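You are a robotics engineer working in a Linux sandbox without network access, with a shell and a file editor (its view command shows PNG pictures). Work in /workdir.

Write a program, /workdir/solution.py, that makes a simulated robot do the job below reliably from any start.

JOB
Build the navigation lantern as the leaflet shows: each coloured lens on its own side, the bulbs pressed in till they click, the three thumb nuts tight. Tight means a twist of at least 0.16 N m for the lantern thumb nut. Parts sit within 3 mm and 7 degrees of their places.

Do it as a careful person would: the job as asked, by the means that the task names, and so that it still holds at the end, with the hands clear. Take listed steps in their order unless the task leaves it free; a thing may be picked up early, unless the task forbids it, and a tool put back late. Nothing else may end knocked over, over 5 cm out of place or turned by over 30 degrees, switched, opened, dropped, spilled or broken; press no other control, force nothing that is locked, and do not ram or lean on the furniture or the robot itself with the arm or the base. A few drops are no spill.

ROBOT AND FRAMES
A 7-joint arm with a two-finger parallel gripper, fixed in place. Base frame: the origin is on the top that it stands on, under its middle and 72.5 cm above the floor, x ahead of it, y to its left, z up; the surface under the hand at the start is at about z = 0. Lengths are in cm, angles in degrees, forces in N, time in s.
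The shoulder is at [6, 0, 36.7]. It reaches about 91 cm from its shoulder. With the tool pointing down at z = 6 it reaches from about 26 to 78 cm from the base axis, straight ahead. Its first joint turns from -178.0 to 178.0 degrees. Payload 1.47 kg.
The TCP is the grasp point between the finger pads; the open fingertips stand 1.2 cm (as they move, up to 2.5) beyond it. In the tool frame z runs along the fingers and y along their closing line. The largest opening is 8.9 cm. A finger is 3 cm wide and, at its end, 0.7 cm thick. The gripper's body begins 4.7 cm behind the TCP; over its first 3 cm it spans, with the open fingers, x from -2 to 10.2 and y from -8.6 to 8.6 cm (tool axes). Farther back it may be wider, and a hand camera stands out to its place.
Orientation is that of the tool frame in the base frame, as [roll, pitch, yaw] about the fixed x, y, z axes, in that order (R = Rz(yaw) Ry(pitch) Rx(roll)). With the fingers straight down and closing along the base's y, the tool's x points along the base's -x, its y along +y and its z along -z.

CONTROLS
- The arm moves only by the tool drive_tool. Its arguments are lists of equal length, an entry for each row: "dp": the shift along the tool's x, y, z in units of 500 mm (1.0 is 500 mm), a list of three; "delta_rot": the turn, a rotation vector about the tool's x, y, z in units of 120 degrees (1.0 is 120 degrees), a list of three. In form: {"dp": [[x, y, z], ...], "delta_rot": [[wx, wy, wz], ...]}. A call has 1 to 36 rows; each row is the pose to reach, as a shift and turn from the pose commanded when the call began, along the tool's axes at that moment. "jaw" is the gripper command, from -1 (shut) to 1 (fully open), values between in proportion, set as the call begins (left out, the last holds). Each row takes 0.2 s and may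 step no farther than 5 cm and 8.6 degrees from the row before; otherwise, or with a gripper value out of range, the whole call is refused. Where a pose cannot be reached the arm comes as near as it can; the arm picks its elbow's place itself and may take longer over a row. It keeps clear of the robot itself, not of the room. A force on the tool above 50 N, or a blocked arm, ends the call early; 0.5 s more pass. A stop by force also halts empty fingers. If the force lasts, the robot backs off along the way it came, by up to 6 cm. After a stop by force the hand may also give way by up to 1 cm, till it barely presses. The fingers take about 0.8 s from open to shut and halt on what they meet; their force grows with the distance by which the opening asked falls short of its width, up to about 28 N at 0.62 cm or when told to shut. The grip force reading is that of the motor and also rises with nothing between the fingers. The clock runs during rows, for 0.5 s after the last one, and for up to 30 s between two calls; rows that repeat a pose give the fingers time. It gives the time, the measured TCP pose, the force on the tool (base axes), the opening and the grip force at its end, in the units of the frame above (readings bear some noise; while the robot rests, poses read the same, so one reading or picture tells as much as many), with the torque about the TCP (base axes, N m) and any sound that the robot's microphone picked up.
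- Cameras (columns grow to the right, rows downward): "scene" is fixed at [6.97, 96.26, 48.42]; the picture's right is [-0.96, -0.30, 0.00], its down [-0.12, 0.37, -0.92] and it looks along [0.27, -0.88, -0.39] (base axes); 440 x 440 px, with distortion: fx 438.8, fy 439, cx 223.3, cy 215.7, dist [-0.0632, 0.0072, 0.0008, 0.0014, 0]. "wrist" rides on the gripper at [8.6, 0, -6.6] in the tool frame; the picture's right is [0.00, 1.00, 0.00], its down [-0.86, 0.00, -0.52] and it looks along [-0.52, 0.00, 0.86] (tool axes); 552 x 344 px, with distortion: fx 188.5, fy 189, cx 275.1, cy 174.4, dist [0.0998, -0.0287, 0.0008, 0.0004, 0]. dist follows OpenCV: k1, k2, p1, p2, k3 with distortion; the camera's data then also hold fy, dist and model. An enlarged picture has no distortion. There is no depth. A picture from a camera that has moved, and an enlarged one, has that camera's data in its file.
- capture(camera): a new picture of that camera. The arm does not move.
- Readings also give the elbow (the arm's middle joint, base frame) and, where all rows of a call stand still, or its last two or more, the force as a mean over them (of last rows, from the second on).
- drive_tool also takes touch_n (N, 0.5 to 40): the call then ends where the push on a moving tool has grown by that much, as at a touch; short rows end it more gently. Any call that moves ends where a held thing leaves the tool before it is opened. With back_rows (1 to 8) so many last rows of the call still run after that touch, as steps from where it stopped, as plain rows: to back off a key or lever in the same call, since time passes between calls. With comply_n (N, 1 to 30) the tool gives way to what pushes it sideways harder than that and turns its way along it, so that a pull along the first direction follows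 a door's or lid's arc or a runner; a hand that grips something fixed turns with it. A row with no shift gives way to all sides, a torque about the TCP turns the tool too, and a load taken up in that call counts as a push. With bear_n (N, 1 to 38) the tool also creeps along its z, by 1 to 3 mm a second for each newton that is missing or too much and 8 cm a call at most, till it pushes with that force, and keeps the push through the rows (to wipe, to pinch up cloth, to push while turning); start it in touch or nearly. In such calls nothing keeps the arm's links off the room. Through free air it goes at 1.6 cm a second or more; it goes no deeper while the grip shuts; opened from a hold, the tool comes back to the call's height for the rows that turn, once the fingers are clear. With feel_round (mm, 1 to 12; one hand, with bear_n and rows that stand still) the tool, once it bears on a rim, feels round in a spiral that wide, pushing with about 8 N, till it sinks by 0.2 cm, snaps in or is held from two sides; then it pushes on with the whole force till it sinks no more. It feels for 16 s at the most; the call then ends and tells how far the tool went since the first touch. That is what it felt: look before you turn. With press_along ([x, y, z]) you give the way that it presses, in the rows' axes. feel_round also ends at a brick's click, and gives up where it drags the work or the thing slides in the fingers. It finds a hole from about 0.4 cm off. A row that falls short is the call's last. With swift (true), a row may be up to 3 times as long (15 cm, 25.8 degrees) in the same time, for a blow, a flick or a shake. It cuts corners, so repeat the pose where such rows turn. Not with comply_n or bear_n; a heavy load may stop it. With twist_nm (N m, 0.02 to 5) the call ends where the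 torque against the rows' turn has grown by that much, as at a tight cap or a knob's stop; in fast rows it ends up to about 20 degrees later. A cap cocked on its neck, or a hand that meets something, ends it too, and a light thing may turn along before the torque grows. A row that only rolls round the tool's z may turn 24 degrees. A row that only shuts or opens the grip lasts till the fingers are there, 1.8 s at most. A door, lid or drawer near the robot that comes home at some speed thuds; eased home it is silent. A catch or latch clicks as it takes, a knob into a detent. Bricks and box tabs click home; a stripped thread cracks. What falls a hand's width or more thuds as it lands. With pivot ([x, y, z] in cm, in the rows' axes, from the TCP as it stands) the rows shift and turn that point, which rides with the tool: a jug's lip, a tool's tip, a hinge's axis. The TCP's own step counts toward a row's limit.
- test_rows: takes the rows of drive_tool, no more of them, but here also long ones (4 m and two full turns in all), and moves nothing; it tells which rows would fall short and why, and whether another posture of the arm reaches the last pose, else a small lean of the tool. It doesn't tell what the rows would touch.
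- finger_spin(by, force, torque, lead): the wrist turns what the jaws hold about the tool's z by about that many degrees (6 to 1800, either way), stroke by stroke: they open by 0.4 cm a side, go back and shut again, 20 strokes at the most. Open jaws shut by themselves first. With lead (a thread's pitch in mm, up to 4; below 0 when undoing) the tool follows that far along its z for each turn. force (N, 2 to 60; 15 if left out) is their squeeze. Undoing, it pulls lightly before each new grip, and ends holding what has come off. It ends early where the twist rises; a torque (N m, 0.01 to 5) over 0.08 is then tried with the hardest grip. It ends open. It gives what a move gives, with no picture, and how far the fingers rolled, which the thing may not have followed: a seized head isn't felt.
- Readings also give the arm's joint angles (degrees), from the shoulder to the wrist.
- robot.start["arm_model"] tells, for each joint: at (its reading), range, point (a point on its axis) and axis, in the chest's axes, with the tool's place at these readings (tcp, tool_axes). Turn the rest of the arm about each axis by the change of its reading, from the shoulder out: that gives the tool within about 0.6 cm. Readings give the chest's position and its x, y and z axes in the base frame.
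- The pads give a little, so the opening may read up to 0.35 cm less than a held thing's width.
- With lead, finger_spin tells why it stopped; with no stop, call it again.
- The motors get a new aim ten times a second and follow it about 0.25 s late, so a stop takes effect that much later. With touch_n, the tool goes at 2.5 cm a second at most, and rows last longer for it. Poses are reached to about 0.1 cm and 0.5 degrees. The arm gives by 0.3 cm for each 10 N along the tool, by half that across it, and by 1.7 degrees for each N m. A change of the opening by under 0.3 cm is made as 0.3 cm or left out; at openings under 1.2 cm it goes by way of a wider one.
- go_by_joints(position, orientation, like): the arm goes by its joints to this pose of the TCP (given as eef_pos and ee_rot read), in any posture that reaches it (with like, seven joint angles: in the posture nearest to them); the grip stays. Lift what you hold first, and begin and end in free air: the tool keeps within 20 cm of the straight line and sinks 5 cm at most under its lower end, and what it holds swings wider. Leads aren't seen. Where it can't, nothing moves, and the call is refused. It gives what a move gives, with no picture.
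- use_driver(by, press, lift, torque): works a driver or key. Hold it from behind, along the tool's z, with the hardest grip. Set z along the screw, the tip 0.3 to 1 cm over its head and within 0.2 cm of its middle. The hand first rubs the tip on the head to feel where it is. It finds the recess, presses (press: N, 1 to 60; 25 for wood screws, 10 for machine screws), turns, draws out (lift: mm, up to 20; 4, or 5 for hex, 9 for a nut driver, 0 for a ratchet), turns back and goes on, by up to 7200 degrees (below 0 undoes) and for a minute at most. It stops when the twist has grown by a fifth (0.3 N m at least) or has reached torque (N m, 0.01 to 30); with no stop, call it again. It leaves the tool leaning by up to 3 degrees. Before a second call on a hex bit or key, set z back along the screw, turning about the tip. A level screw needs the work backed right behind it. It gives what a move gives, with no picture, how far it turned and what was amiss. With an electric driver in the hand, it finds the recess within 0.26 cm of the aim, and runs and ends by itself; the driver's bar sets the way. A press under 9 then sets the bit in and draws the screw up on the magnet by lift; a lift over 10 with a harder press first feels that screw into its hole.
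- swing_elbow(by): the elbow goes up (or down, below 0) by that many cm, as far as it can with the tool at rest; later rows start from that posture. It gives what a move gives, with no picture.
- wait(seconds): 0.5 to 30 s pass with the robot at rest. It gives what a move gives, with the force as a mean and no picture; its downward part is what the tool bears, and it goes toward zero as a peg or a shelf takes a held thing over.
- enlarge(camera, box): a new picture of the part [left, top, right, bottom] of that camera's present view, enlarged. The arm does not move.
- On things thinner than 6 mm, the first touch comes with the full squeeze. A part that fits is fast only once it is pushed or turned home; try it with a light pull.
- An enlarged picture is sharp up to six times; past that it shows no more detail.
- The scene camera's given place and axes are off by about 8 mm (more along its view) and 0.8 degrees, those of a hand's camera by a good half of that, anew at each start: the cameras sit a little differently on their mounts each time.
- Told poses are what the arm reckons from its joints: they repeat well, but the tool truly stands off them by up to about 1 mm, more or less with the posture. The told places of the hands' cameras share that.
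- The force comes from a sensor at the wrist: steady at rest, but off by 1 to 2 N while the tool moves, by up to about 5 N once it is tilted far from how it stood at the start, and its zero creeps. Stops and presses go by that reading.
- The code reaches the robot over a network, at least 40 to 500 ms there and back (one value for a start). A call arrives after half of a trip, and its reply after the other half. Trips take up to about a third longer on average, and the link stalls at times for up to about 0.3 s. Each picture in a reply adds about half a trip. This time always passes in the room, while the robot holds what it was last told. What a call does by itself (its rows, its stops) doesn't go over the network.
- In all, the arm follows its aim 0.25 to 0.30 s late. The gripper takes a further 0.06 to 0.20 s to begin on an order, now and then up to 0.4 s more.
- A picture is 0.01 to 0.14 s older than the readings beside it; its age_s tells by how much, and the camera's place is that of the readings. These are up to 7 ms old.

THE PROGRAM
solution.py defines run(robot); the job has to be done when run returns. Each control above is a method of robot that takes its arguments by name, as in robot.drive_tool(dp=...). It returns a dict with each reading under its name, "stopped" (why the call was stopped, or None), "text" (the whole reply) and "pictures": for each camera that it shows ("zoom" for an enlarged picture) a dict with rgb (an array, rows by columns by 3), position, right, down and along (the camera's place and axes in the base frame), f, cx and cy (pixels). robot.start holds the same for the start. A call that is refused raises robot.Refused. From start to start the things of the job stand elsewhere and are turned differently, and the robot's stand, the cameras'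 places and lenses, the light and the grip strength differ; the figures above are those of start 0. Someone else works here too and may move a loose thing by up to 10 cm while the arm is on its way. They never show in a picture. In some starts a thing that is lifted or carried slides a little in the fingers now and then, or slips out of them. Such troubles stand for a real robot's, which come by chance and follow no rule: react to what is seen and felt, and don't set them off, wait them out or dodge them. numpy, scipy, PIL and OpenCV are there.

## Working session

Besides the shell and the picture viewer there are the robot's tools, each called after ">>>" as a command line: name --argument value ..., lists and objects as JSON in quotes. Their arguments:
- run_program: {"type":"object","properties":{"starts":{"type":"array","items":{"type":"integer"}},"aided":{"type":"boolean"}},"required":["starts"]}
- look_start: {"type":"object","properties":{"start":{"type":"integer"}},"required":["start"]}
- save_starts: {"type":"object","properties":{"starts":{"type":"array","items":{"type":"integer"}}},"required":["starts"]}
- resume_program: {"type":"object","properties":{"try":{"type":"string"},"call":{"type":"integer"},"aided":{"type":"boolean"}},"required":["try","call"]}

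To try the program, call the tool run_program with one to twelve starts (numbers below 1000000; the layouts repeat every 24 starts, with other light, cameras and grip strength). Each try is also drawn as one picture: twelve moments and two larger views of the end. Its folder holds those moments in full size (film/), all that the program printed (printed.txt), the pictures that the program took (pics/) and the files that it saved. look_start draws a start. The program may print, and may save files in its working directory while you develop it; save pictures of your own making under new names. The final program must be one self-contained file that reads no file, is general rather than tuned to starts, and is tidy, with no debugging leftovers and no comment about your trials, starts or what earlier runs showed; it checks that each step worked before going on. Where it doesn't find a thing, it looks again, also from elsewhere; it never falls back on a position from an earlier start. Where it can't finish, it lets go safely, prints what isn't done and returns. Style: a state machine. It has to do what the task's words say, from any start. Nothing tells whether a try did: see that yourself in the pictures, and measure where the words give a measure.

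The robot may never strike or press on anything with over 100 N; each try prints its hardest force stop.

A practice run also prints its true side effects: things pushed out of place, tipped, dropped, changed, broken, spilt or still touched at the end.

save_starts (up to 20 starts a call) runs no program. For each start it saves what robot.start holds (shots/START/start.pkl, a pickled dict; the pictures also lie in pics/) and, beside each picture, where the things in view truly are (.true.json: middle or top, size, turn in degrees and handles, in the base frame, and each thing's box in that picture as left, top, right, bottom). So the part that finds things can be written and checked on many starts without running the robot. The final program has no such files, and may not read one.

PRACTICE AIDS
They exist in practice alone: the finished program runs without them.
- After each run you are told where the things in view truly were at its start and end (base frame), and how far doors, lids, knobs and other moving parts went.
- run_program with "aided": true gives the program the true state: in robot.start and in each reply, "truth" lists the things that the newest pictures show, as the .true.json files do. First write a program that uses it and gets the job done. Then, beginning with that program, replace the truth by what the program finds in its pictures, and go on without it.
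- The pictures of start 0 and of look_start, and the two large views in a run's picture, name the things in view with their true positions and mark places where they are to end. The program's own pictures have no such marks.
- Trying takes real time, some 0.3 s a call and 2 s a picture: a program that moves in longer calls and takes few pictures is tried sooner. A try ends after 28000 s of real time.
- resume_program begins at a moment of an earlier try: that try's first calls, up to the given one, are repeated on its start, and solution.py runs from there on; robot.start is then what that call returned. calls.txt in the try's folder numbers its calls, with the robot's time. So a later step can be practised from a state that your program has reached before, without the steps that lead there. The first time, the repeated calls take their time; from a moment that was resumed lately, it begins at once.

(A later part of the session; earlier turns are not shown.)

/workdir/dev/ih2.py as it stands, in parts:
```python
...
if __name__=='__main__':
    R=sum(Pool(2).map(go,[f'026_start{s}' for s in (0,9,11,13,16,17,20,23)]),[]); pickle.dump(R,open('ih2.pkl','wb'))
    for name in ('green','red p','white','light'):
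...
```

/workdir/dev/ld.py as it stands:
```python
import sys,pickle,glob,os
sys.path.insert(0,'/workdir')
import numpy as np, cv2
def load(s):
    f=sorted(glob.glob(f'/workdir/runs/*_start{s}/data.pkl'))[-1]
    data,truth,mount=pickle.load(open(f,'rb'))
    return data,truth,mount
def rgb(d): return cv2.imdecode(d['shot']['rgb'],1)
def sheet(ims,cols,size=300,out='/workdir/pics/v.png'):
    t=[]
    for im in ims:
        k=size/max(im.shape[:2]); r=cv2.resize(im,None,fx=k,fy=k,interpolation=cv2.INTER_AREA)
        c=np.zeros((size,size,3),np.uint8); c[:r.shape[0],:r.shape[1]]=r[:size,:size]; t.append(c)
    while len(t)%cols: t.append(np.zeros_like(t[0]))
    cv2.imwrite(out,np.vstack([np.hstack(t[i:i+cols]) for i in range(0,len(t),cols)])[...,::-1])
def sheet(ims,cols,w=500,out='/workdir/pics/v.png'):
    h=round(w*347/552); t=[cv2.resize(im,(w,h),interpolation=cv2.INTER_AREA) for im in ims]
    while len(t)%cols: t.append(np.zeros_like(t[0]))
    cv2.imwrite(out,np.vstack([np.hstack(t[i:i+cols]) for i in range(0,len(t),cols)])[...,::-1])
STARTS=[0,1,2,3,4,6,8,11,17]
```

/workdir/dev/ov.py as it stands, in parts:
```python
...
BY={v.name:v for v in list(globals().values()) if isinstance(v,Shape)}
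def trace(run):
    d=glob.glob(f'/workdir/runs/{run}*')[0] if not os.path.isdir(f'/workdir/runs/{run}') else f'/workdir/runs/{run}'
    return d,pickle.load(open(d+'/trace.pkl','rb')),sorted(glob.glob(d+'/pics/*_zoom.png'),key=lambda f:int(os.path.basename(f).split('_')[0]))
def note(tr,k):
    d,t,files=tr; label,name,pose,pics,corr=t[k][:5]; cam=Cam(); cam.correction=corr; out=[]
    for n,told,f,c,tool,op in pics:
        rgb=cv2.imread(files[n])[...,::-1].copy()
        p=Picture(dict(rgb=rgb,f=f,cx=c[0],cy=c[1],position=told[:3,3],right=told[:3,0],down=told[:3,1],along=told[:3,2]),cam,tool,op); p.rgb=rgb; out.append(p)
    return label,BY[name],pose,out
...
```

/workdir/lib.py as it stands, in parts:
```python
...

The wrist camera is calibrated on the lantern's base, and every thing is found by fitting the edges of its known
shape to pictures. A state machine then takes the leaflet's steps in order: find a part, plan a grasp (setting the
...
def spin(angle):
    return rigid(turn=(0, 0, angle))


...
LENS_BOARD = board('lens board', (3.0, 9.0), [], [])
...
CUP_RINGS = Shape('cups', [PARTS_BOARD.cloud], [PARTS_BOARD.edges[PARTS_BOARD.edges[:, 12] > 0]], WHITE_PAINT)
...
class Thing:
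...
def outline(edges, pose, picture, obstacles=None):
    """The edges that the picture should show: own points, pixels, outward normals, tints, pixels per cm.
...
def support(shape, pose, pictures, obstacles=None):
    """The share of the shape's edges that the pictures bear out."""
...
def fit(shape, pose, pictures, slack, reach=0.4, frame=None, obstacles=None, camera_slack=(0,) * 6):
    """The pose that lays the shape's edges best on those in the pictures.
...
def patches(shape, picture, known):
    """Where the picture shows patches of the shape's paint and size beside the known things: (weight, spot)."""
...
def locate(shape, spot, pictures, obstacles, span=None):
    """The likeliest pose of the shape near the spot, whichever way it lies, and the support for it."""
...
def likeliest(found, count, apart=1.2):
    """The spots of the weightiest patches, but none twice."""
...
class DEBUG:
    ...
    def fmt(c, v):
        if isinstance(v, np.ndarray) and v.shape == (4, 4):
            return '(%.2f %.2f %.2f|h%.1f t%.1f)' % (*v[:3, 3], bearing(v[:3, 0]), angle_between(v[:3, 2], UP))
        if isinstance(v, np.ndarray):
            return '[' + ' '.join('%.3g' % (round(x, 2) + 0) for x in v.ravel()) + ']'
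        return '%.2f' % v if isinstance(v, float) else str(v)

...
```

```bash
cd /workdir; cat src/k_hand.py src/l_build.py dev/debug.py dev/mk.sh dev/lg.sh
```

```text
# ----------------------------------------------------------------------------------------------------------- hand

IN_HAND = (0.1, 0.1, 0.15, 1, 3, 1)
SLIDES = [rigid((x, 0, z), (0, lean, 0)) for x in (0, -0.4, 0.4) for z in (0, -0.4, 0.4, 0.8)
          for lean in (0, -12, 12, -25, 25)]


class Hand:
    """Takes parts up and puts them down."""

    def __init__(self, mover):
        self.mover, self.arm, self.camera = mover, mover.arm, mover.camera

    def picture_of(self, shape, pose):
        return self.camera.shoot(apply(pose, shape.middle), 1.15 * shape.radius + 1.2)

    def reach_for(self, thing, grasp, grip):
        """Brings the open fingers down round a part, after a last look at it."""
        self.arm.jaw(jaw_room(grip))
        self.mover.travel(lifted(thing.pose @ grasp, APPROACH))
        picture, obstacles = self.picture_of(thing.shape, thing.pose), self.mover.obstacles(thing)
        pose = fit(thing.shape, thing.pose, [picture], (0.2, 0.2, 0.03, 0.3, 0.3, 0.5), 0.25, obstacles=obstacles)
        score, moved = support(thing.shape, pose, [picture], obstacles), unlikeness(thing.shape, pose, thing.pose)
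        DEBUG.note('last look', thing.shape, pose, [picture], score, (pose - thing.pose)[:3, 3])  # DEBUG
        if score < 0.35 or moved > 0.4:
            raise Setback(f'the {thing.shape.name} is not where it was')
        thing.pose = pose
        self.arm.drive([lifted(pose @ grasp, APPROACH - 0.5), pose @ grasp], touch_n=5)
        if gap(self.arm.aim, pose @ grasp)[0] > 0.25:
            raise Setback(f'the fingers did not get down to the {thing.shape.name}')

    def pick(self, thing, move):
        self.reach_for(thing, move.grasp, move.grip)
        self.arm.jaw(squeeze(move.grip))
        taken = inv(self.arm.aim) @ thing.pose
        self.mover.held = Held(thing, taken, move.grip, taken)
        DEBUG.say('closed', self.arm.opening, move.grip.width, 'lean', leaning(self.arm.aim))  # DEBUG
        self.feel()
        if not self.arm.drive([lifted(self.arm.aim, APPROACH)], step=1.5):
            raise Setback(f'the {thing.shape.name} did not come up')

    def holds(self):
        return bool(self.mover.held) and self.arm.opening > squeeze(self.mover.held.grip) + 0.13

    def feel(self):
        if not self.holds():
            raise Setback(f'the {self.mover.held.thing.shape.name} is not in the fingers')

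    def measure(self):
        """Fits the held part's pose in the fingers to a picture, and tells if it has slid."""
        self.feel()
        thing, _, grip, taken = self.mover.held
        shape, obstacles = thing.shape, self.mover.obstacles()
        picture = self.picture_of(shape, self.arm.pose @ taken)
        tool = self.arm.pose
        if obstacles.hides(apply(tool @ taken, shape.cloud[::9]), picture.eye).mean() > 0.25:
            return False
        pads = tool @ shift(z=tip_reach(grip.width) - grip.depth)
        own = inv(pads) @ tool @ taken
        poses = [fit(shape, pads @ slide @ own, [picture], IN_HAND, 0.2, pads)
                 for slide in (SLIDES[:1] if shape is SCREEN else SLIDES)]
        scores = [support(shape, pose, [picture], obstacles) - 0.1 * min(1, unlikeness(shape, pose, tool @ taken))
                  for pose in poses]
        best = int(np.argmax(scores)) if max(scores) > scores[0] + 0.07 else 0
        DEBUG.note('in hand', shape, poses[best], [picture], scores[0], max(scores), best, (inv(pads) @ poses[best] @ inv(own))[:3, 3], turn_of(inv(pads) @ poses[best] @ inv(own)))  # DEBUG
        if scores[best] < 0.3:
            raise Setback(f'the {shape.name} cannot be made out in the fingers')
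        thing.pose, seen = poses[best], inv(tool) @ poses[best]
        slid = unlikeness(shape, seen, taken) > 0.3
        self.mover.held = Held(thing, seen, grip, seen if slid else taken)
        return slid

    def lower(self, goal, height, force):
        """Takes the held part to so high over the goal, or till it touches; tells how high over the goal it is."""
        held = self.mover.held
        self.arm.drive([shift(z=height) @ goal @ inv(held.pose)], step=0.5, touch_n=force)
        self.feel()
        held.thing.pose = self.arm.pose @ held.pose
        DEBUG.say('lower to', height, 'with', force, 'at', held.thing.pose[2, 3] - goal[2, 3], self.arm.force)  # DEBUG
        return held.thing.pose[2, 3] - goal[2, 3]

    def release(self, rise):
        """Opens the fingers and takes them up and away."""
        self.arm.jaw(max(jaw_room(self.mover.held.grip), self.arm.opening + 0.85))
        self.mover.held = None
        self.withdraw(rise)

    def withdraw(self, rise):
        self.arm.drive([lifted(self.arm.aim, rise)], step=2)


# -------------------------------------------------------------------------------------------------- state machine

class State(Enum):
    """Each state is handled by the builder's method of the same name, which gives the next state."""
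    SURVEY = 'survey'
    CHOOSE = 'choose'
    PICK = 'pick'
    CARRY = 'carry'
    SEAT = 'seat'
    PARK = 'park'
    CHECK = 'check'
    PRESS = 'press'
    RUN_DOWN = 'run_down'
    TIGHTEN = 'tighten'
    RECOVER = 'recover'
    DONE = 'done'


NUDGES = [np.eye(4)] + [rigid((x * k, y * k, 0), (0, 0, turn * k)) for k in (1, 2) for x, y, turn in (
    (0.1, 0, 0), (-0.1, 0, 0), (0, 0.1, 0), (0, -0.1, 0), (0, 0, 1), (0, 0, -1))]
TIGHTENING_TORQUE = 0.24
MOST_SETBACKS = 14


class Builder:
    def __init__(self, robot):
        self.arm = Arm(robot)
        self.mover = Mover(self.arm, Camera(robot, self.arm), [])
        self.scout, self.hand = Scout(self.mover), Hand(self.mover)
        self.planner = Planner(self.mover, self.scout)
        self.seated, self.last_seen, self.tight = [], [], []
        self.thing = self.move = self.goals = self.goal = None
        self.surveyed = False
        self.counts = Counter()

    def run(self):
        state = State.SURVEY
        state = DEBUG.resume(self) or state  # DEBUG
        try:
            while state is not State.DONE:
                DEBUG.say('==', state.name, len(self.seated))  # DEBUG
                try:
                    state = getattr(self, state.value)()
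                except (Setback, self.arm.robot.Refused) as setback:
                    print(f'Setback in {state.name}: {setback}')
                    DEBUG.say('SETBACK', setback); DEBUG.checkpoint(self, 'setback')  # DEBUG
                    if self.count('setbacks') > MOST_SETBACKS:
                        raise Stuck(setback) from None
                    state = State.RECOVER
            print('The lantern is built and its three nuts are tight.')
        except Stuck as reason:
            left = [step.shape.name for step in STEPS[len(self.seated):]] + ['tightening the nuts']
            print(f'Giving up: {reason}. Not done: {", ".join(left)}.')
        self.leave()

    def count(self, event):
        """Counts an event within the present step."""
        self.counts[event] += 1
        return self.counts[event]

    @property
    def step(self):
        return STEPS[len(self.seated)]

    def seats(self):
        return seat_goals(self.step, self.scout.all(self.step.carrier)[0])

    def loose(self, shape):
        return [thing for thing in self.scout.all(shape) if thing not in self.seated]

    def survey(self):
        self.scout.survey()
        self.surveyed = True
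        return State.CHOOSE

    def choose(self):
        """Finds a part for the next step, and a way to pick it up."""
        DEBUG.checkpoint(self, 'choose')  # DEBUG
        if len(self.seated) == len(STEPS) and DEBUG.EARLY: return State.DONE  # DEBUG
        if len(self.seated) == len(STEPS):
            return State.RUN_DOWN
        shape = self.step.shape
        if not self.loose(shape):
            self.scout.hunt(shape, self.last_seen[-1:])
        parts = sorted(self.loose(shape), key=lambda thing: (thing is not self.thing, thing.tilt > 20,
                                                             awkwardness(thing.middle)))
        for self.thing in parts:
            if not self.scout.inspect(self.thing):
                self.last_seen.append(self.thing.middle)
                raise Setback(f'the {shape.name} has gone from its place')
            self.goals = self.seats()
            self.goal = min(self.goals.poses, key=lambda pose: unlikeness(shape, pose, self.thing.pose))
            if self.verdict(self.thing.pose) is not State.CHOOSE:
                return State.CHECK
            self.move = self.planner.plan(self.thing, self.goals)
            if self.move:
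                return State.PICK
        for self.thing in parts:
            self.move = self.planner.shifting(self.thing, self.goals)
            if self.move:
                return State.PICK
        raise Setback(f'no way to grasp the {shape.name}')

    def pick(self):
        if self.count('picks') > 12:
            raise Stuck(f'the {self.thing.shape.name} was picked up many times in vain')
        self.counts['tries'] = 0
        self.planner.shunned.append(self.thing.pose @ self.move.grasp)
        self.hand.pick(self.thing, self.move)
        self.planner.shunned.pop()
        return State.CARRY

    def carry(self):
        """Takes the held part over its seat if the grasp allows, else over a place to set it down."""
        choices = []
        if self.knows_grasp():
            self.count('doubts')
            self.hand.measure()
            self.counts['doubts'] = 0
            choices += [self.seats()] * (self.counts['tries'] < len(NUDGES)) + [self.planner.parking(self.thing)]
        held = self.mover.held
        if self.move.goal[2, 3] < FLOOR_TOP - 0.3 and self.thing.shape is not SCREEN:
            choices.append(Goals(self.move.goal[None], np.zeros(1)))
        choices.append(self.planner.parking(self.thing, headings(self.arm.pose @ held.pose)))
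        for self.goals in choices:
            self.goal = self.planner.placing(inv(held.pose), held.grip, self.goals, self.mover.obstacles(), -0.13)[1]
            if self.goal is not None:
                self.mover.travel(shift(z=self.goals.rise) @ self.goal @ inv(held.pose))
                return State.SEAT if self.goals.carrier else State.PARK
        raise Setback(f'no place for the {self.thing.shape.name}')

    def knows_grasp(self):
        return not self.move.grip.play and self.counts['doubts'] < 2

    def sight(self):
        """The shift of the seat as it is seen from here."""
        carrier = self.goals.carrier
        shape = CUP_RINGS if carrier.shape is PARTS_BOARD else SOCKETS if len(self.seated) < 9 else carrier.shape
        picture = self.mover.camera.shoot(apply(carrier.pose, shape.edges[:, :3].mean(0)), 5 if shape is SOCKETS else 11)
        obstacles = Obstacles([thing for thing in self.mover.things if thing is not carrier])
        pose = fit(shape, carrier.pose, [picture], (0.15, 0.15, 0.01, 0, 0, 0.3), 0.2, obstacles=obstacles)
        score = support(shape, pose, [picture], obstacles)
        DEBUG.note('sight', shape, pose, [picture], score, (pose - carrier.pose)[:3, 3], turn_of(pose @ inv(carrier.pose)))  # DEBUG
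        return np.eye(4) if shape is BASE or score < 0.45 else pose @ inv(carrier.pose)

    def seat(self):
        """Lines the held part up with its seat by sight, and feels it in."""
        shape, entry, home, hand = self.thing.shape, self.goals.entry, self.goals.home, self.hand
        for height in (entry + 0.7, entry + 0.4):
            if hand.measure():
                return State.CARRY
            goal = self.sight() @ self.goal
            frame = rigid(goal[:3, 3]) @ spin(bearing(self.arm.aim[:3, 1]) + 90)
            goal = frame @ NUDGES[self.counts['tries'] % len(NUDGES)] @ inv(frame) @ goal
            if hand.lower(goal, height, 4) > height + 0.25:
                raise Setback(f'the {shape.name} met something over its seat')
        if shape is BULB:
            height = hand.lower(goal, -0.3, 22)
            if 'snap' not in self.arm.text and height < home:
                height = hand.lower(goal, -0.5, 36)
        else:
            height = hand.lower(goal, max(entry - 0.8, -0.15), 3)
            if height < entry - 0.2:
                height = hand.lower(goal, -0.15, 3 if shape is NUT else 7)
        if height > home:
            hand.withdraw(entry + 0.7 - height)
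            return State.SEAT if self.count('tries') < len(NUDGES) else State.CARRY
        hand.release(APPROACH)
        self.thing.pose = self.goal
        return State.CHOOSE if self.goals.carrier.shape is PARTS_BOARD else State.CHECK

    def park(self):
        """Sets the held part down on a board, to grasp it anew."""
        if self.knows_grasp() and self.hand.measure():
            return State.CARRY
        self.hand.lower(self.goal, -0.3 if self.goal[2, 3] < 1 else 0.0, 3)
        self.hand.release(APPROACH)
        self.counts['doubts'] = 0
        return State.CHOOSE

    def verdict(self, pose):
        """What a part in that pose calls for: CHECK if it sits in its seat, PRESS if it stands in it, else CHOOSE."""
        shape = self.thing.shape
        off = apply(pose, shape.middle) - apply(self.goal, shape.middle)
        if shape is BULB and norm(off[:2]) < 0.35 and 0.25 < off[2] < 1.3:
            return State.PRESS
        return State.CHECK if unlikeness(shape, pose, self.goal) < (0.8 if shape is NUT else 0.3) else State.CHOOSE

    def check(self):
        """Looks whether the part sits in its seat: from where the hand is, and in doubt from two sides."""
        thing, shape = self.thing, self.thing.shape
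        picture, obstacles = self.hand.picture_of(shape, self.goal), self.mover.obstacles(thing)
        pose = fit(shape, self.goal, [picture], (0.1, 0.1, 0.2, 2, 2, 2), 0.25, obstacles=obstacles)
        score = support(shape, pose, [picture], obstacles)
        DEBUG.note('check', shape, pose, [picture], score, (pose - self.goal)[:3, 3], unlikeness(shape, pose, self.goal))  # DEBUG
        if score < 0.5 or unlikeness(shape, pose, self.goal) > 0.2 or shape is DECK:
            if not self.scout.inspect(thing):
                self.last_seen.append(thing.middle)
                raise Setback(f'the {shape.name} is not in its seat')
            pose = thing.pose
        if self.verdict(pose) is State.PRESS:
            return State.PRESS
        if self.verdict(pose) is State.CHOOSE:
            raise Setback(f'the {shape.name} does not sit right')
        thing.pose = pose if shape in (DECK, NUT) else self.goal
        self.seated.append(thing)
        self.counts.clear()
        self.planner.shunned.clear()
        return State.CHOOSE

    def press(self):
        """Presses a bulb that stands in its socket home with the fingertips."""
        if self.count('presses') > 3:
            raise Stuck('a bulb does not click home')
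        grip = Grip(None, None, 0.0, 0.0)
        grasp = shift(z=BULB.cloud[:, 2].max() + tip_reach(0)) @ DOWN
        goal = self.planner.placing(grasp, grip, self.seats(), self.mover.obstacles(self.thing))[1]
        if goal is None:
            raise Setback('no way to press the bulb')
        self.arm.jaw(0)
        self.mover.travel(shift(z=3) @ goal @ grasp)
        self.arm.drive([shift(z=-0.8) @ goal @ grasp], step=0.4, touch_n=38)
        self.hand.withdraw(APPROACH)
        return State.CHECK

    def turn_nut(self, nut, angle):
        """Screws a nut on by about that angle or till it is tight: how far it turned, and whether it is tight."""
        grip = NUT.grips[0]
        nut.pose = rigid(nut.pose[:3, 3])
        self.hand.reach_for(nut, self.planner.screwing(nut, grip), grip)
        turned, tight = 0.0, False
        while turned < angle - 20 and not tight:
            rolled, tight = self.arm.screw(min(angle - turned, 1000), TIGHTENING_TORQUE)
            DEBUG.say('screwed', rolled, tight, self.arm.pose[:3, 3])  # DEBUG
            if rolled < 5 and not tight:
                raise Setback('the fingers did not turn the nut')
            turned += rolled
        nut.pose = shift(z=-THREAD_PITCH * turned / 360) @ nut.pose
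        self.hand.withdraw(APPROACH)
        return turned, tight

    def run_down(self):
        """Runs the nuts down till just over the top, which one nut alone would tip."""
        for nut in self.scout.all(NUT):
            if not self.scout.inspect(nut):
                raise Stuck('a nut has left its rod')
            play = nut.middle[2] - NUT.middle[2] - NUT_SEAT
            if play > 0.2:
                self.turn_nut(nut, (play - 0.08) / THREAD_PITCH * 360)
                return State.RUN_DOWN
        return State.TIGHTEN

    def tighten(self):
        """Tightens the nuts in turn, till none of the three turns any more."""
        nuts = self.scout.all(NUT)
        turns = self.count('turns')
        if turns > 24:
            raise Stuck('the nuts do not come tight')
        turned, tight = self.turn_nut(nuts[turns % 3], 360)
        self.tight = self.tight + [turned] if tight and turned < 30 else [turned] * tight
        return State.DONE if len(self.tight) == 3 else State.TIGHTEN

    def recover(self):
        """Takes the hand up, and goes on with what it holds or starts the step anew."""
        self.arm.rest()
        if self.mover.held and not self.hand.holds():
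            self.thing.pose = self.arm.pose @ self.mover.held.pose
            self.last_seen.append(self.thing.middle)
            self.mover.things.remove(self.thing)
            self.mover.held = None
        if self.arm.aim[2, 3] < 22:
            self.hand.withdraw(APPROACH)
        return State.CARRY if self.mover.held else State.CHOOSE if self.surveyed else State.SURVEY

    def leave(self):
        """Sets down whatever is still held, and takes the hand clear."""
        self.hand.withdraw(6)


def run(robot):
    Builder(robot).run()


class DEBUG:
    import pickle, time
    count, trace, clock, t0, quiet = 0, [], 0, time.time(), False

    @classmethod
    def number(c):
        c.count += 1
        return c.count - 1

    @classmethod
    def fmt(c, v):
        if isinstance(v, np.ndarray) and v.shape == (4, 4):
            return '(%.2f %.2f %.2f|h%.1f t%.1f)' % (*v[:3, 3], bearing(v[:3, 0]), angle_between(v[:3, 2], UP))
        if isinstance(v, np.ndarray):
            return '[' + ' '.join('%.3g' % (round(x, 2) + 0) for x in v.ravel()) + ']'
        return '%.2f' % v if isinstance(v, float) else str(v)

    @classmethod
    def say(c, *a):
        if not c.quiet:
            with open('log.txt', 'a') as f:
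                f.write('%d/%d ' % (c.clock, c.time.time() - c.t0) + ' '.join(map(c.fmt, a)) + '\n')

    @classmethod
    def note(c, label, shape, pose, pictures, *a):
        if c.quiet:
            return
        c.say('#%d' % len(c.trace), label, shape.name, pose, *a)
        c.trace.append((label, shape.name, pose, [(p.number, p.told, p.f, p.centre, p.tool, p.opening) for p in pictures], pictures[0].camera.correction))
        c.pickle.dump(c.trace, open('trace.pkl', 'wb'))

    @classmethod
    def reply(c, r):
        c.clock = r.get('clock', c.clock)
        known = ('clock', 'eef_pos', 'ee_rot', 'ft_force', 'wrist_torque', 'opening', 'gripper_force', 'joint angles', 'elbow', 'chest', 'mean force', 'picture', 'text', 'arm_model', 'truth', 'joints allow')
        odd = [(k + ": " + str(v))[:(140 if "reach" in k else 60)] for k, v in r.items() if not k.startswith(known) and v is not None]
        if odd:
            c.say('   >', np.array(r['eef_pos']), 'F', np.array(r['ft_force']), 'op', r['opening'], *odd)

    points, RESUME, EARLY = [], None, True

    @classmethod
    def checkpoint(c, b, why):
        m = b.mover; ts = m.things; ix = lambda t: ts.index(t) if t in ts else None
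        c.points.append(dict(why=why, clock=c.clock, things=[(t.shape.name, t.pose) for t in ts], seated=[ix(t) for t in b.seated], thing=ix(b.thing),
                             mounts=list(m.camera.mounts), mount=m.camera.mount, correction=m.camera.correction, aim=b.arm.aim, opening=b.arm.opening, joints=b.arm.joints,
                             held=m.held and (ix(m.held.thing), m.held.pose, tuple(m.held.grip)), last_seen=list(b.last_seen)))
        c.say('checkpoint', len(c.points) - 1)
        c.pickle.dump(c.points, open('points.pkl', 'wb'))

    @classmethod
    def restore(c, b, p):
        by = {v.name: v for v in globals().values() if isinstance(v, Shape)}
        m = b.mover; m.things[:] = [Thing(by[n], pose) for n, pose in p['things']]
        b.seated = [m.things[i] for i in p['seated']]; b.thing = None if p['thing'] is None else m.things[p['thing']]
        m.camera.mounts, m.camera.mount, m.camera.correction = p['mounts'], p['mount'], p['correction']
        b.arm.aim, b.last_seen, b.surveyed = p['aim'], p['last_seen'], True

    @classmethod
    def resume(c, b):
        if c.RESUME:
            c.restore(b, c.pickle.loads(c.RESUME))
            return State.CHOOSE
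#!/bin/bash
# lib.py always; "d": solution.py with logging; "f": final solution.py
cd /workdir; cat src/[a-z]_*.py dev/debug.py > lib.py
if [ "$1" = d ]; then cp lib.py solution.py; fi
if [ "$1" = f ]; then cat src/[a-z]_*.py | grep -v '# DEBUG$' > solution.py; fi
#!/bin/bash
# lg.sh RUN from-regex count width [drop-regex]
sed -E "s/stopped: stopped in row/row/; s/: the force on the tool changed.*//; s/^([0-9]+)\/[0-9]+/\1/; s/starboard |lantern |light |anchor //" /workdir/runs/$1/log.txt | grep -vE '> .* op [0-9.]+$|checkpoint' | awk -v r="$2" 'f||$0~r{f=1;print}' | grep -vE "${5:-^$}" | head -${3:-60} | cut -c1-${4:-170}
```

```bash
cd /workdir; ls runs; for s in 1 7 8 23; do echo "--- $s"; dev/lg.sh 026_start$s '.' 14 150; done; cat dev/ov.py dev/off.py dev/rp.py
```

```text
002_start1
004_start0
005_start0
006_start0
007_start0
008_start0
009_start0
010_start20
011_start20
012_start0
013_start0
013_start2
013_start9
014_start0
015_start0
016_start0
017_start0
018_start17
019_start0
020_start1
020_start11
020_start17
020_start2
020_start3
020_start4
020_start6
020_start8
021_start0
021_start4
021_start6
022_start0
022_start4
022_start6
023_start0
023_start6
024_start8
025_start20
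026_start0
026_start1
026_start11
026_start13
026_start16
026_start17
026_start20
026_start23
026_start5
026_start7
026_start8
026_start9
--- 1
0 == SURVEY 0
8 #0 scenery leaflet (50.95 -25.97 -0.29|h0.8 t0.0) 0.62
8 #1 scenery base (39.30 -24.48 -0.17|h7.7 t0.0) 0.72
8 #2 scenery parts board (31.85 -49.21 -0.14|h0.0 t0.0) 0.77
8 #3 scenery lens board (30.27 0.50 -0.11|h0.9 t0.0) 0.46
26 #4 scenery lens board (30.24 0.51 -0.19|h-179.3 t0.0) 0.50
26 SETBACK no sight of the lens board
26 == RECOVER 0
32 == SURVEY 0
40 #5 scenery leaflet (50.95 -26.00 -0.30|h0.8 t0.0) 0.62
40 #6 scenery base (39.32 -24.51 -0.18|h7.6 t0.0) 0.72
40 #7 scenery parts board (31.87 -49.24 -0.12|h0.0 t0.0) 0.76
40 #8 scenery lens board (30.28 0.42 -0.10|h0.8 t0.0) 0.45
60 #9 scenery lens board (30.24 0.53 -0.19|h-179.4 t0.0) 0.49
--- 7
0 == SURVEY 0
8 #0 scenery leaflet (49.06 -24.78 -0.00|h-0.2 t0.0) 0.51
8 #1 scenery base (30.73 -24.40 0.01|h81.1 t0.0) 0.55
8 #2 scenery parts board (30.67 -48.98 -0.01|h0.1 t0.0) 0.50
8 #3 scenery lens board (29.27 1.72 0.05|h-170.2 t0.0) 0.40
25 #4 scenery lens board (29.36 1.84 0.19|h9.7 t0.0) 0.42
25 SETBACK no sight of the lens board
25 == RECOVER 0
30 == SURVEY 0
37 #5 scenery leaflet (49.07 -24.81 -0.01|h-0.2 t0.0) 0.51
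37 #6 scenery base (30.72 -24.44 0.01|h81.2 t0.0) 0.55
37 #7 scenery parts board (30.65 -48.99 -0.01|h0.1 t0.0) 0.50
37 #8 scenery lens board (29.32 1.72 0.04|h-170.1 t0.0) 0.41
55 #9 scenery lens board (29.40 1.85 0.18|h-170.2 t0.0) 0.42
--- 8
0 == SURVEY 0
9 #0 scenery leaflet (62.22 -10.43 -0.55|h-45.3 t0.0) 0.52
9 #1 scenery base (46.72 4.35 -0.07|h134.6 t0.0) 0.54
9 #2 scenery parts board (30.81 -14.56 -0.30|h-45.0 t0.0) 0.45
9 #3 scenery lens board (30.94 -14.51 -0.11|h135.2 t0.0) 0.43
29 #4 scenery parts board (30.66 -14.44 -0.67|h-44.6 t0.0) 0.48
29 #5 scenery lens board (30.99 -14.47 -0.13|h-45.0 t0.0) 0.42
29 SETBACK no sight of the parts board
29 == RECOVER 0
53 == SURVEY 0
60 #6 scenery leaflet (62.21 -10.42 -0.55|h-45.4 t0.0) 0.52
60 #7 scenery base (46.73 4.35 -0.07|h134.5 t0.0) 0.55
60 #8 scenery parts board (30.80 -14.54 -0.31|h-44.9 t0.0) 0.45
60 #9 scenery lens board (30.98 -14.48 -0.10|h-44.6 t0.0) 0.43
--- 23
0 == SURVEY 0
9 #0 scenery leaflet (50.95 -40.85 -0.08|h0.4 t0.0) 0.55
9 #1 scenery base (29.44 -35.80 0.07|h176.6 t0.0) 0.60
9 #2 scenery parts board (31.73 -60.18 0.22|h0.7 t0.0) 0.47
9 #3 scenery lens board (30.49 -8.67 0.06|h-4.9 t0.0) 0.52
27 #4 scenery parts board (31.64 -60.27 0.16|h0.8 t0.0) 0.43
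27 SETBACK no sight of the parts board
27 == RECOVER 0
33 == SURVEY 0
42 #5 scenery leaflet (50.95 -40.78 -0.09|h0.5 t0.0) 0.55
42 #6 scenery base (29.44 -35.71 0.04|h176.8 t0.0) 0.60
42 #7 scenery parts board (31.79 -60.27 0.20|h0.5 t0.0) 0.45
42 #8 scenery lens board (31.72 -59.73 0.03|h0.8 t0.0) 0.51
61 #9 scenery parts board (29.15 -9.47 -0.04|h85.4 t0.0) 0.23
"""ov.py RUN notes... : overlays; add r for raw"""
import sys; sys.path.insert(0,'/workdir/dev')
from off import *
import json
BY={v.name:v for v in list(globals().values()) if isinstance(v,Shape)}
def trace(run):
    d=glob.glob(f'/workdir/runs/{run}*')[0] if not os.path.isdir(f'/workdir/runs/{run}') else f'/workdir/runs/{run}'
    return d,pickle.load(open(d+'/trace.pkl','rb')),sorted(glob.glob(d+'/pics/*_zoom.png'),key=lambda f:int(os.path.basename(f).split('_')[0]))
def note(tr,k):
    d,t,files=tr; label,name,pose,pics,corr=t[k][:5]; cam=Cam(); cam.correction=corr; out=[]
    for n,told,f,c,tool,op in pics:
        rgb=cv2.imread(files[n])[...,::-1].copy()
        p=Picture(dict(rgb=rgb,f=f,cx=c[0],cy=c[1],position=told[:3,3],right=told[:3,0],down=told[:3,1],along=told[:3,2]),cam,tool,op); p.rgb=rgb; out.append(p)
    return label,BY[name],pose,out
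if __name__=='__main__':
    tr=trace(sys.argv[1]); ims=[]
    for a in sys.argv[2:]:
        label,shape,pose,pics=note(tr,int(a.rstrip('r')))
        for p in pics[:2]:
            im=draw(p,[(shape,pose)] if pose is not None and 'r' not in a else [],1)
            if pose is not None and 'r' not in a:
                for x,y in outline(shape.edges,pose,p).pixels: cv2.circle(im,(int(round(x*8)),int(round(y*8))),9,(255,0,255),-1,cv2.LINE_AA,3)
            h,w=im.shape[:2]; im=im[:, max(0,(w-h)//2-20):(w+h)//2+20]
            im=cv2.resize(im,(round(im.shape[1]*330/h),330),interpolation=cv2.INTER_AREA); c=np.zeros((330,370,3),np.uint8); c[:,:min(370,im.shape[1])]=im[:,:370]
            cv2.putText(c,f'{a} {label}',(3,14),0,0.5,(255,255,0),1,cv2.LINE_AA); ims.append(c)
    cols=min(4,len(ims))
    while len(ims)%cols: ims.append(0*ims[0])
    cv2.imwrite('/workdir/pics/v.png',np.vstack([np.hstack(ims[i:i+cols]) for i in range(0,len(ims),cols)])[...,::-1])
import sys; sys.path.insert(0,'/workdir/dev')
from ld import *
from lib import *
import time
np.set_printoptions(suppress=True,linewidth=200,precision=3)
class Cam: pass
def pictures(s):
    data,truth,mount=load(s)
    cam=Cam(); cam.correction=np.eye(4)
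    M=np.mean([inv(d['tool'])@told_pose(d['shot']) for d in data],0); cam.mount=rigid(M[:3,3],turn_of(M))
    out=[]
    for d in data:
        shot=dict(d['shot'],rgb=rgb(d)); p=Picture(shot,cam,told_pose(shot)@inv(cam.mount),d['opening']); p.rgb=shot['rgb']; p.tag=d['tag']; out.append(p)
    f=f'/workdir/dev/cal{s}.pkl'
    if os.path.exists(f): cam.correction,cam.base=pickle.load(open(f,'rb'))
    return cam,out,truth
def draw(pic,items,k=1,crop=None):
    im=cv2.resize(pic.rgb,None,fx=k,fy=k,interpolation=cv2.INTER_CUBIC) if k!=1 else pic.rgb.copy()
    for shape,pose in items:
        for p in outline(shape.edges,pose,pic).pixels:
            x,y=np.round((p+0.5)*k-0.5).astype(int); im[max(y,0):y+1+(k>1),max(x,0):x+1+(k>1)]=(255,0,255)
    return im
def tri(*obs):
    A=np.zeros((3,3));b=np.zeros(3)
    for p,px in obs:
        d=unit(p.pose[:3,:3]@np.r_[(np.array(px)-p.centre)/p.f,1]); M=np.eye(3)-np.outer(d,d); A+=M; b+=M@p.eye
    return np.linalg.solve(A,b)
def ortho(p,frame,xs,ys,k):
    X,Y=np.meshgrid(np.arange(*xs,1/k),np.arange(*ys,1/k)); px=p.project(apply(frame,np.stack([X,Y,0*X],-1)))[0].astype(np.float32)
    return cv2.remap(p.rgb,px,None,cv2.INTER_CUBIC)
NAMES={'lantern base':BASE,'lantern bulb':BULB,'light screen':SCREEN,'red port lens':RED_LENS,'green starboard lens':GREEN_LENS,'white stern lens':WHITE_LENS,'middle deck':DECK,'round anchor lens':ROUND_LENS,'lantern top':TOP,'lantern thumb nut':NUT}
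DEBUG.quiet=True
from off import *
import pickle
class R:
    class Refused(Exception): pass
def builder(run,k):
    d=glob.glob(f'/workdir/runs/{run}')[0]; s=int(d.split('start')[-1])
    r=R(); r.start=pickle.load(open(f'/workdir/shots/{s%24}/start.pkl','rb'))
    b=Builder(r); p=pickle.load(open(d+'/points.pkl','rb'))[k]; DEBUG.restore(b,p)
    b.arm.pose=b.arm.aim; b.arm.joints=p['joints']; b.arm.opening=p['opening']
    if p['held']: i,pose,g=p['held']; b.mover.held=Held(b.mover.things[i],pose,Grip(*g),pose)
    return b
```

```bash
cd /workdir; cat > dev/sv.py <<'E'
"""sv.py RUN note : overview overlays, big"""
from ov import *
tr=trace(sys.argv[1]); label,shape,pose,pics=note(tr,int(sys.argv[2])); ims=[]
for p in pics[:4]:
    im=p.rgb.copy()
    for x,y in outline(shape.edges,pose,p).pixels: cv2.circle(im,(int(round(x*8)),int(round(y*8))),7,(255,0,255),-1,cv2.LINE_AA,3)
    print(im.shape, support(shape,pose,[p]), len(outline(shape.edges,pose,p).points))
    ims.append(im)
while len(ims)%2: ims.append(0*ims[0])
cv2.imwrite('/workdir/pics/v.png',np.vstack([np.hstack(ims[i:i+2]) for i in range(0,len(ims),2)])[...,::-1])
E
cd dev; ./mk.sh; OMP_NUM_THREADS=1 python sv.py 026_start7 3
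```

```text
(347, 552, 3) 0.1294295986773039 52
(347, 552, 3) 0.6284159723568598 96
(347, 552, 3) 0.12333958406031764 64
```

View /workdir/pics/v.png

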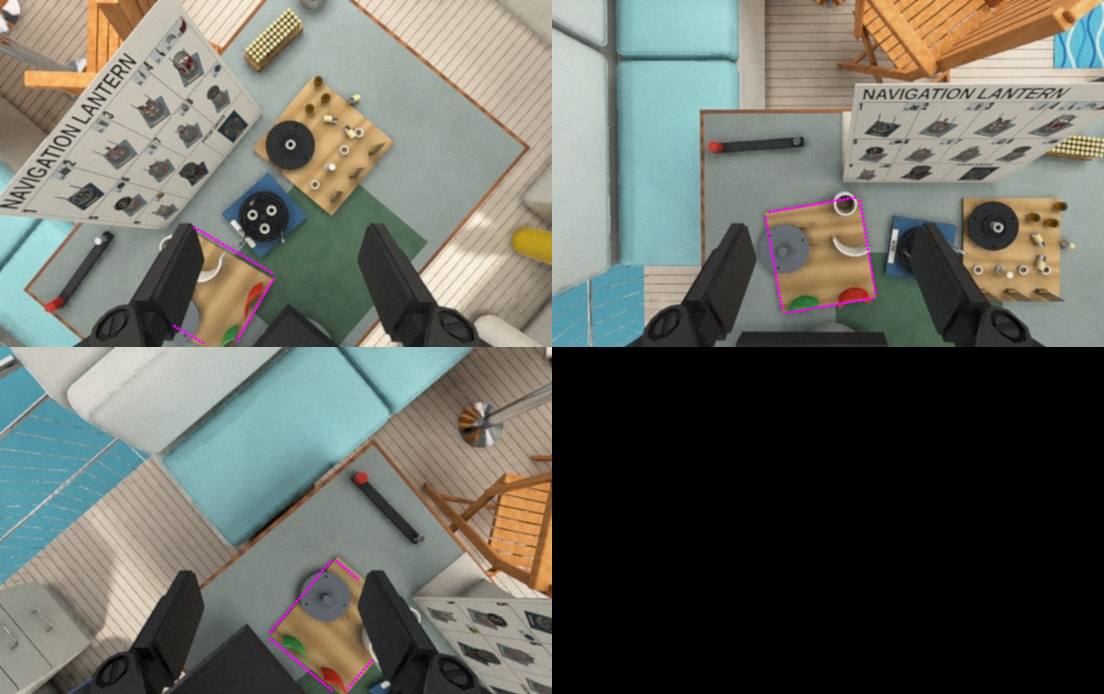

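```bash
cd /workdir; cat > dev/sv2.py <<'E'
from ov import *
for s in map(int,sys.argv[1:]):
    tr=trace(f'026_start{s}'); t=tr[1]
    cal=[e for e in t if e[0]=='calibrated']
    label,shape,pose,pics=note(tr,0)
    if cal: pics[0].camera.correction=cal[0][4]
    known=[Thing(BY[e[1]],e[2]) for e in t[:2]]
    out=[]
    for k in range(3):
        found=[locate(LENS_BOARD, spot, [p]+[o for o in pics if o is not p], None) for p in pics for spot in likeliest(patches(LENS_BOARD,p,known),2)]
        sc,pose=max(found,key=lambda i:i[0],default=(0,None))
        if pose is None: break
        known.append(Thing(LENS_BOARD,pose))
        rings=[support(CUP_RINGS,fit(CUP_RINGS,pose@spin(a),pics,(0.3,0.3,0.03,0,0,1),0.3),pics) for a in (0,180)]
        out.append('%s %.2f best %.2f rings %.2f %.2f'%(DEBUG.fmt(pose),sc,max(support(LENS_BOARD,pose,[p]) for p in pics),*rings))
    print(s,bool(cal)); print('\n'.join('   '+o for o in out))
E
cd dev; (OMP_NUM_THREADS=1 python sv2.py 0 1 5 7 8 9 > /tmp/a.txt &  OMP_NUM_THREADS=1 python sv2.py 11 13 16 17 20 23 > /tmp/b.txt; wait); cat /tmp/a.txt /tmp/b.txt
```

```text
0 True
   (31.51 -19.00 0.01|h-179.8 t0.0) 0.80 best 0.70 rings 0.18 0.65
   (31.47 29.81 0.00|h0.1 t0.0) 0.73 best 0.73 rings 0.17 0.16
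1 True
   (31.31 -48.78 0.01|h0.1 t0.0) 0.78 best 0.80 rings 0.82 0.23
   (29.69 0.50 0.03|h-178.8 t0.0) 0.70 best 0.65 rings 0.17 0.15
5 True
   (31.35 -53.68 -0.01|h179.9 t0.0) 0.83 best 0.82 rings 0.23 0.79
   (31.49 -4.80 0.00|h0.1 t0.0) 0.66 best 0.66 rings 0.17 0.13
7 False
   (30.64 -48.90 0.03|h-179.8 t0.0) 0.64 best 0.79 rings 0.14 0.45
   (29.27 1.72 0.05|h-170.2 t0.0) 0.40 best 0.63 rings 0.16 0.07
8 False
   (30.94 -14.51 -0.11|h135.2 t0.0) 0.43 best 0.40 rings 0.15 0.44
   (67.06 20.84 -0.09|h-47.7 t0.0) 0.42 best 0.65 rings 0.16 0.13
9 True
   (31.41 -8.79 0.04|h-179.7 t0.0) 0.81 best 0.81 rings 0.11 0.61
   (31.88 40.51 0.06|h5.6 t0.0) 0.73 best 0.75 rings 0.11 0.13
11 True
   (31.67 -58.96 -0.02|h0.1 t0.0) 0.86 best 0.87 rings 0.59 0.16
   (31.76 -8.84 0.01|h-0.0 t0.0) 0.70 best 0.62 rings 0.08 0.15
13 True
   (31.50 -38.83 0.02|h-180.0 t0.0) 0.85 best 0.85 rings 0.15 0.68
   (31.07 10.03 0.03|h-1.0 t0.0) 0.68 best 0.59 rings 0.10 0.15
   (87.36 -5.83 0.01|h-141.2 t0.0) 0.17 best 0.27 rings 0.21 0.24
16 True
   (31.66 -38.91 0.03|h180.0 t0.0) 0.85 best 0.84 rings 0.18 0.75
   (29.78 10.48 0.06|h1.5 t0.0) 0.75 best 0.64 rings 0.09 0.11
17 True
   (31.28 21.11 0.04|h-179.9 t0.0) 0.81 best 0.80 rings 0.13 0.65
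   (30.03 69.86 0.04|h3.8 t0.0) 0.71 best 0.75 rings 0.09 0.13
20 True
   (26.67 -53.94 0.01|h-179.9 t0.0) 0.84 best 0.82 rings 0.23 0.64
   (26.69 -4.99 0.02|h-179.7 t0.0) 0.66 best 0.64 rings 0.14 0.14
23 True
   (31.46 -58.97 0.01|h-0.1 t0.0) 0.87 best 0.88 rings 0.56 0.16
   (30.73 -8.08 0.04|h174.8 t0.0) 0.74 best 0.63 rings 0.15 0.14
```

```bash
cd /workdir; grep -n "could not follow" runs/026_start5/log.txt | head -3; n=$(grep -n "could not follow" runs/026_start5/log.txt | head -1 | cut -d: -f1); sed -n "$((n-14)),$((n+14))p" runs/026_start5/log.txt | cut -c1-330
```

```text
2341:3555/6618 SETBACK the arm could not follow its way
2348:3561/6627 SETBACK the arm could not follow its way
2356:3568/6637 SETBACK the arm could not follow its way
3513/6560 == CARRY 10
3513/6561 #1200 in hand bulb (33.48 -67.96 5.16|h-135.9 t88.6) 0.90 0.90 0 [-0.04 0.04 0.07] [0.06 0.65 -0.17]
3521/6574 == PARK 10
3521/6576 #1201 in hand bulb (34.24 -11.62 6.29|h-157.8 t90.0) 0.91 0.91 0 [-0.05 0.04 0.07] [0.15 0.6 -0.25]
3524/6581 lower to 0.00 with 3 at 0.05 [0.5 1.6 0.3]
3527/6583 == CHOOSE 10
3527/6583 checkpoint 19
3532/6590 #1202 inspect bulb (34.35 -11.89 1.67|h-96.1 t89.1) 0.86
3532/6592 == PICK 10
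3541/6600 #1203 last look bulb (34.36 -11.86 1.69|h179.6 t89.4) 0.87 [0.02 0.03 0.02]
3545/6604 closed 1.61 1.60 lean 39.36
3547/6605 == CARRY 10
3555/6617    > [33.6 -42.9 16.2] F [0.2 2.3 0.2] op 1.61 out of reach, approached as far as the arm can: row 14 (row 14: joint 3, 6 at its end (1 is at the shoulder); short by 0.5 cm and 1.0 degree
3555/6617 travel False [137 -82 -172 28 136 -96 -54] [-43 52 0 89 -46 74 144]
3555/6618 SETBACK the arm could not follow its way
3555/6618 checkpoint 20
3555/6618 == RECOVER 10
3558/6621 == CARRY 10
3558/6622 #1204 in hand bulb (31.78 -43.31 17.41|h-160.8 t9.2) 0.89 0.90 0 [-0.01 0.05 -0.03] [0.01 -1.93 0.18]
3561/6627    > [33.6 -42.8 20.8] F [0.4 2.2 0.1] op 1.61 out of reach, approached as far as the arm can: row 1 (row 1: joint 3, 6 at its end (1 is at the shoulder); short by 0.4 cm and 7.0 degrees)
3561/6627 travel False [137 -73 -172 38 137 -95 -53] [-43 53 0 87 -46 76 144]
3561/6627 SETBACK the arm could not follow its way
3561/6627 checkpoint 21
3561/6627 == RECOVER 10
3564/6630    > [33.5 -42.7 22.4] F [0 2.1 0.2] op 1.61 out of reach, approached as far as the arm can: row 2 (row 2: joint 3, 6 at its end (1 is at the shoulder); short by 1.4 cm and 0.0 degrees)
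3564/6630 == CARRY 10
3564/6631 #1205 in hand bulb (31.74 -43.21 19.00|h-160.7 t9.1) 0.87 0.89 0 [0.01 0.05 -0.05] [0.13 -1.63 0.35]
3568/6636    > [33.5 -43 21.6] F [0 1.8 0.3] op 1.61 out of reach, approached as far as the arm can: row 7 (row 7: joint 3, 6 at its end (1 is at the shoulder); short by 0.4 cm and 7.0 degrees)
3568/6636 travel False [138 -71 -175 39 139 -95 -13] [-43 53 0 88 -46 75 144]
```

```bash
cd /workdir; grep -n "SETBACK" runs/026_start11/log.txt | head -5;  n=$(grep -n "SETBACK" runs/026_start11/log.txt | head -1 | cut -d: -f1); sed -n "$((n-6)),$((n+2))p" runs/026_start11/log.txt | cut -c1-200; ls runs/026_start11 runs/026_start11/film
```

```text
298:615/1058 SETBACK the bulb has gone from its place
305:628/1078 SETBACK the bulb has gone from its place
323:671/1151 SETBACK no way to grasp the bulb
329:693/1182 SETBACK no way to grasp the bulb
335:716/1215 SETBACK no way to grasp the bulb
596/1034 #138 examine bulb (26.65 -61.49 0.80|h0.1 t2.7) 0.60
596/1035 #139 examine bulb (26.54 -55.64 0.81|h-0.8 t3.8) 0.54
596/1037 #140 examine bulb (26.90 -50.14 4.31|h-177.7 t168.0) 0.54
603/1043 #141 inspect bulb (26.41 -61.83 4.53|h-116.1 t167.3) 0.22
610/1051 #142 inspect bulb (25.90 -67.04 2.84|h131.6 t161.6) 0.63
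615/1058 #143 inspect bulb (25.89 -66.94 2.46|h136.7 t129.5) 0.40
615/1058 SETBACK the bulb has gone from its place
615/1058 checkpoint 13
615/1058 == RECOVER 10
runs/026_start11:
calls.txt
film
film.png
log.txt
pics
points.pkl
printed.txt
solution.py
trace.pkl

runs/026_start11/film:
00_0s.png
01_45s.png
02_83s.png
03_110s.png
04_154s.png
05_228s.png
06_317s.png
07_440s.png
08_611s.png
09_716s.png
10_843s.png
11_949s.png
```

```bash
cd /workdir; for s in 0 1 5 9 11 13 16 17 20 23; do echo "-- $s $(grep -c ' travel ' runs/026_start$s/log.txt)"; grep ' travel ' runs/026_start$s/log.txt | awk '{print}' | head -5 | cut -c1-120; done; grep ' travel ' runs/026_start5/log.txt | tail -24 | head -10
```

```text
-- 0 14
79/196 travel True [-5 -42 -26 154 -26 59 47] [-33 -38 0 156 -6 54 30]
230/480 travel True [8 34 36 130 27 38 48] [44 28 0 127 51 49 32]
366/674 travel True [4 48 35 113 21 60 -140] [36 41 0 111 46 73 -156]
414/738 travel True [-16 -28 -49 160 -31 44 22] [-62 -19 0 161 0 38 -2]
475/814 travel True [-21 -36 37 162 37 56 56] [14 -30 0 164 14 48 74]
-- 1 8
600/1070 travel True [-112 82 49 64 12 47 -106] [-86 71 0 61 68 65 -125]
616/1095 travel True [-58 27 52 142 -39 60 8] [-3 16 0 144 -16 50 -10]
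678/1182 travel True [-28 25 -40 135 32 30 -4] [-71 18 0 136 0 25 19]
802/1344 travel True [14 -47 51 170 25 64 -56] [57 -34 0 171 -12 61 -25]
1186/2120 travel True [14 -40 -32 170 -27 49 21] [-13 -35 0 171 0 45 2]
-- 5 21
160/366 travel True [39 41 -29 122 -24 62 150] [11 37 0 121 -42 71 163]
362/689 travel True [-158 37 124 168 -52 36 28] [-22 -25 0 171 3 24 -10]
366/692 travel True [-152 19 118 154 -12 39 82] [-31 -10 0 154 15 40 62]
1203/2271 travel True [-91 -22 48 152 12 47 98] [-44 -15 0 151 -10 47 115]
2301/4224 travel True [-89 -23 43 154 20 45 88] [-47 -17 0 154 -2 43 105]
-- 9 37
89/194 travel True [-5 -47 -37 154 -7 67 -89] [-47 -37 0 154 20 71 -115]
158/338 travel True [-47 -21 69 146 28 44 -26] [20 -8 0 147 -1 40 -4]
304/572 travel True [-14 35 -33 122 35 69 -1] [-46 29 0 124 17 62 13]
325/600 travel True [2 58 47 108 5 53 -122] [44 43 0 105 47 68 -149]
514/848 travel True [13 -37 -87 168 -57 41 -106] [-52 -10 0 172 14 26 -155]
-- 11 4
22/43 travel True [-27 -34 -30 159 -32 34 28] [-55 -30 0 161 -4 29 8]
111/262 travel True [-45 46 -30 96 30 46 -15] [-70 41 0 98 0 41 3]
277/551 travel True [-46 41 -34 104 30 55 -4] [-75 35 0 105 4 49 13]
452/807 travel True [-10 -30 -39 162 -55 40 -94] [-47 -24 0 165 -31 27 -111]
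-- 13 26
55/95 travel True [-22 -34 -40 164 -2 48 80] [-59 -27 0 163 25 52 60]
65/113 travel True [-15 -37 52 142 11 73 113] [43 -22 0 142 -15 74 139]
105/224 travel True [-2 -32 -46 146 -45 47 57] [-51 -22 0 148 -14 36 34]
762/1268 travel True [156 35 -144 164 27 48 -27] [8 -29 0 165 0 44 -7]
1135/1907 travel True [-13 -34 -30 162 -22 50 21] [-41 -31 0 163 0 47 4]
-- 16 8
47/83 travel True [-22 -34 -40 164 -2 46 80] [-58 -26 0 163 25 51 59]
55/100 travel True [-11 -38 50 144 11 74 116] [45 -23 0 143 -14 75 141]
78/188 travel True [6 -27 -50 141 -46 52 75] [-47 -18 0 144 -21 41 57]
220/446 travel True [-18 30 -46 108 23 63 -15] [-59 22 0 110 0 59 1]
268/532 travel True [-132 64 60 133 23 -12 -101] [-72 33 0 124 107 36 -150]
-- 17 7
7365/13318 travel False [175 -67 -90 108 -67 84 -78] [67 23 0 106 2 54 -148]
10466/19087 travel True [87 42 -39 92 35 48 -25] [56 35 0 94 1 41 -5]
10801/19551 travel True [34 -35 -27 157 -36 41 49] [7 -32 0 159 -13 35 32]
10887/19669 travel True [57 -31 -33 151 -16 77 8] [23 -26 0 152 -3 74 -6]
11461/20444 travel True [67 -32 -46 146 -49 60 96] [16 -22 0 149 -25 46 77]
-- 20 14
37/51 travel True [-20 -36 -30 170 -31 54 -23] [-46 -32 0 171 -10 48 -40]
156/330 travel True [-118 64 47 102 44 25 -127] [-80 50 0 98 87 54 -142]
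574/974 travel True [-81 -30 34 161 11 46 95] [-49 -25 0 160 -11 47 112]
1186/2249 travel True [-83 -31 34 160 14 49 96] [-51 -26 0 159 -8 49 113]
1325/2500 travel True [-136 49 49 135 -18 -12 -46] [-80 28 0 124 105 26 -136]
-- 23 18
128/322 travel True [-27 -32 -31 158 -32 33 28] [-56 -29 0 160 -3 29 7]
227/516 travel True [-47 58 -36 77 36 57 -14] [-72 51 0 79 0 50 4]
731/1284 travel True [-12 -38 -38 166 -26 59 20] [-47 -31 0 167 0 54 -1]
983/1725 travel True [-127 66 44 78 6 67 -115] [-98 56 0 75 46 79 -135]
1195/2100 travel True [25 -62 48 157 22 84 106] [81 -41 0 157 -12 80 145]
160/366 travel True [39 41 -29 122 -24 62 150] [11 37 0 121 -42 71 163]
362/689 travel True [-158 37 124 168 -52 36 28] [-22 -25 0 171 3 24 -10]
366/692 travel True [-152 19 118 154 -12 39 82] [-31 -10 0 154 15 40 62]
1203/2271 travel True [-91 -22 48 152 12 47 98] [-44 -15 0 151 -10 47 115]
2301/4224 travel True [-89 -23 43 154 20 45 88] [-47 -17 0 154 -2 43 105]
3066/5757 travel True [-88 -23 43 154 18 45 90] [-46 -17 0 154 -4 43 107]
3555/6617 travel False [137 -82 -172 28 136 -96 -54] [-43 52 0 89 -46 74 144]
3561/6627 travel False [137 -73 -172 38 137 -95 -53] [-43 53 0 87 -46 76 144]
3568/6636 travel False [138 -71 -175 39 139 -95 -13] [-43 53 0 88 -46 75 144]
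3575/6646 travel False [138 -62 -173 50 139 -95 -10] [-81 55 0 83 42 79 -144]
```

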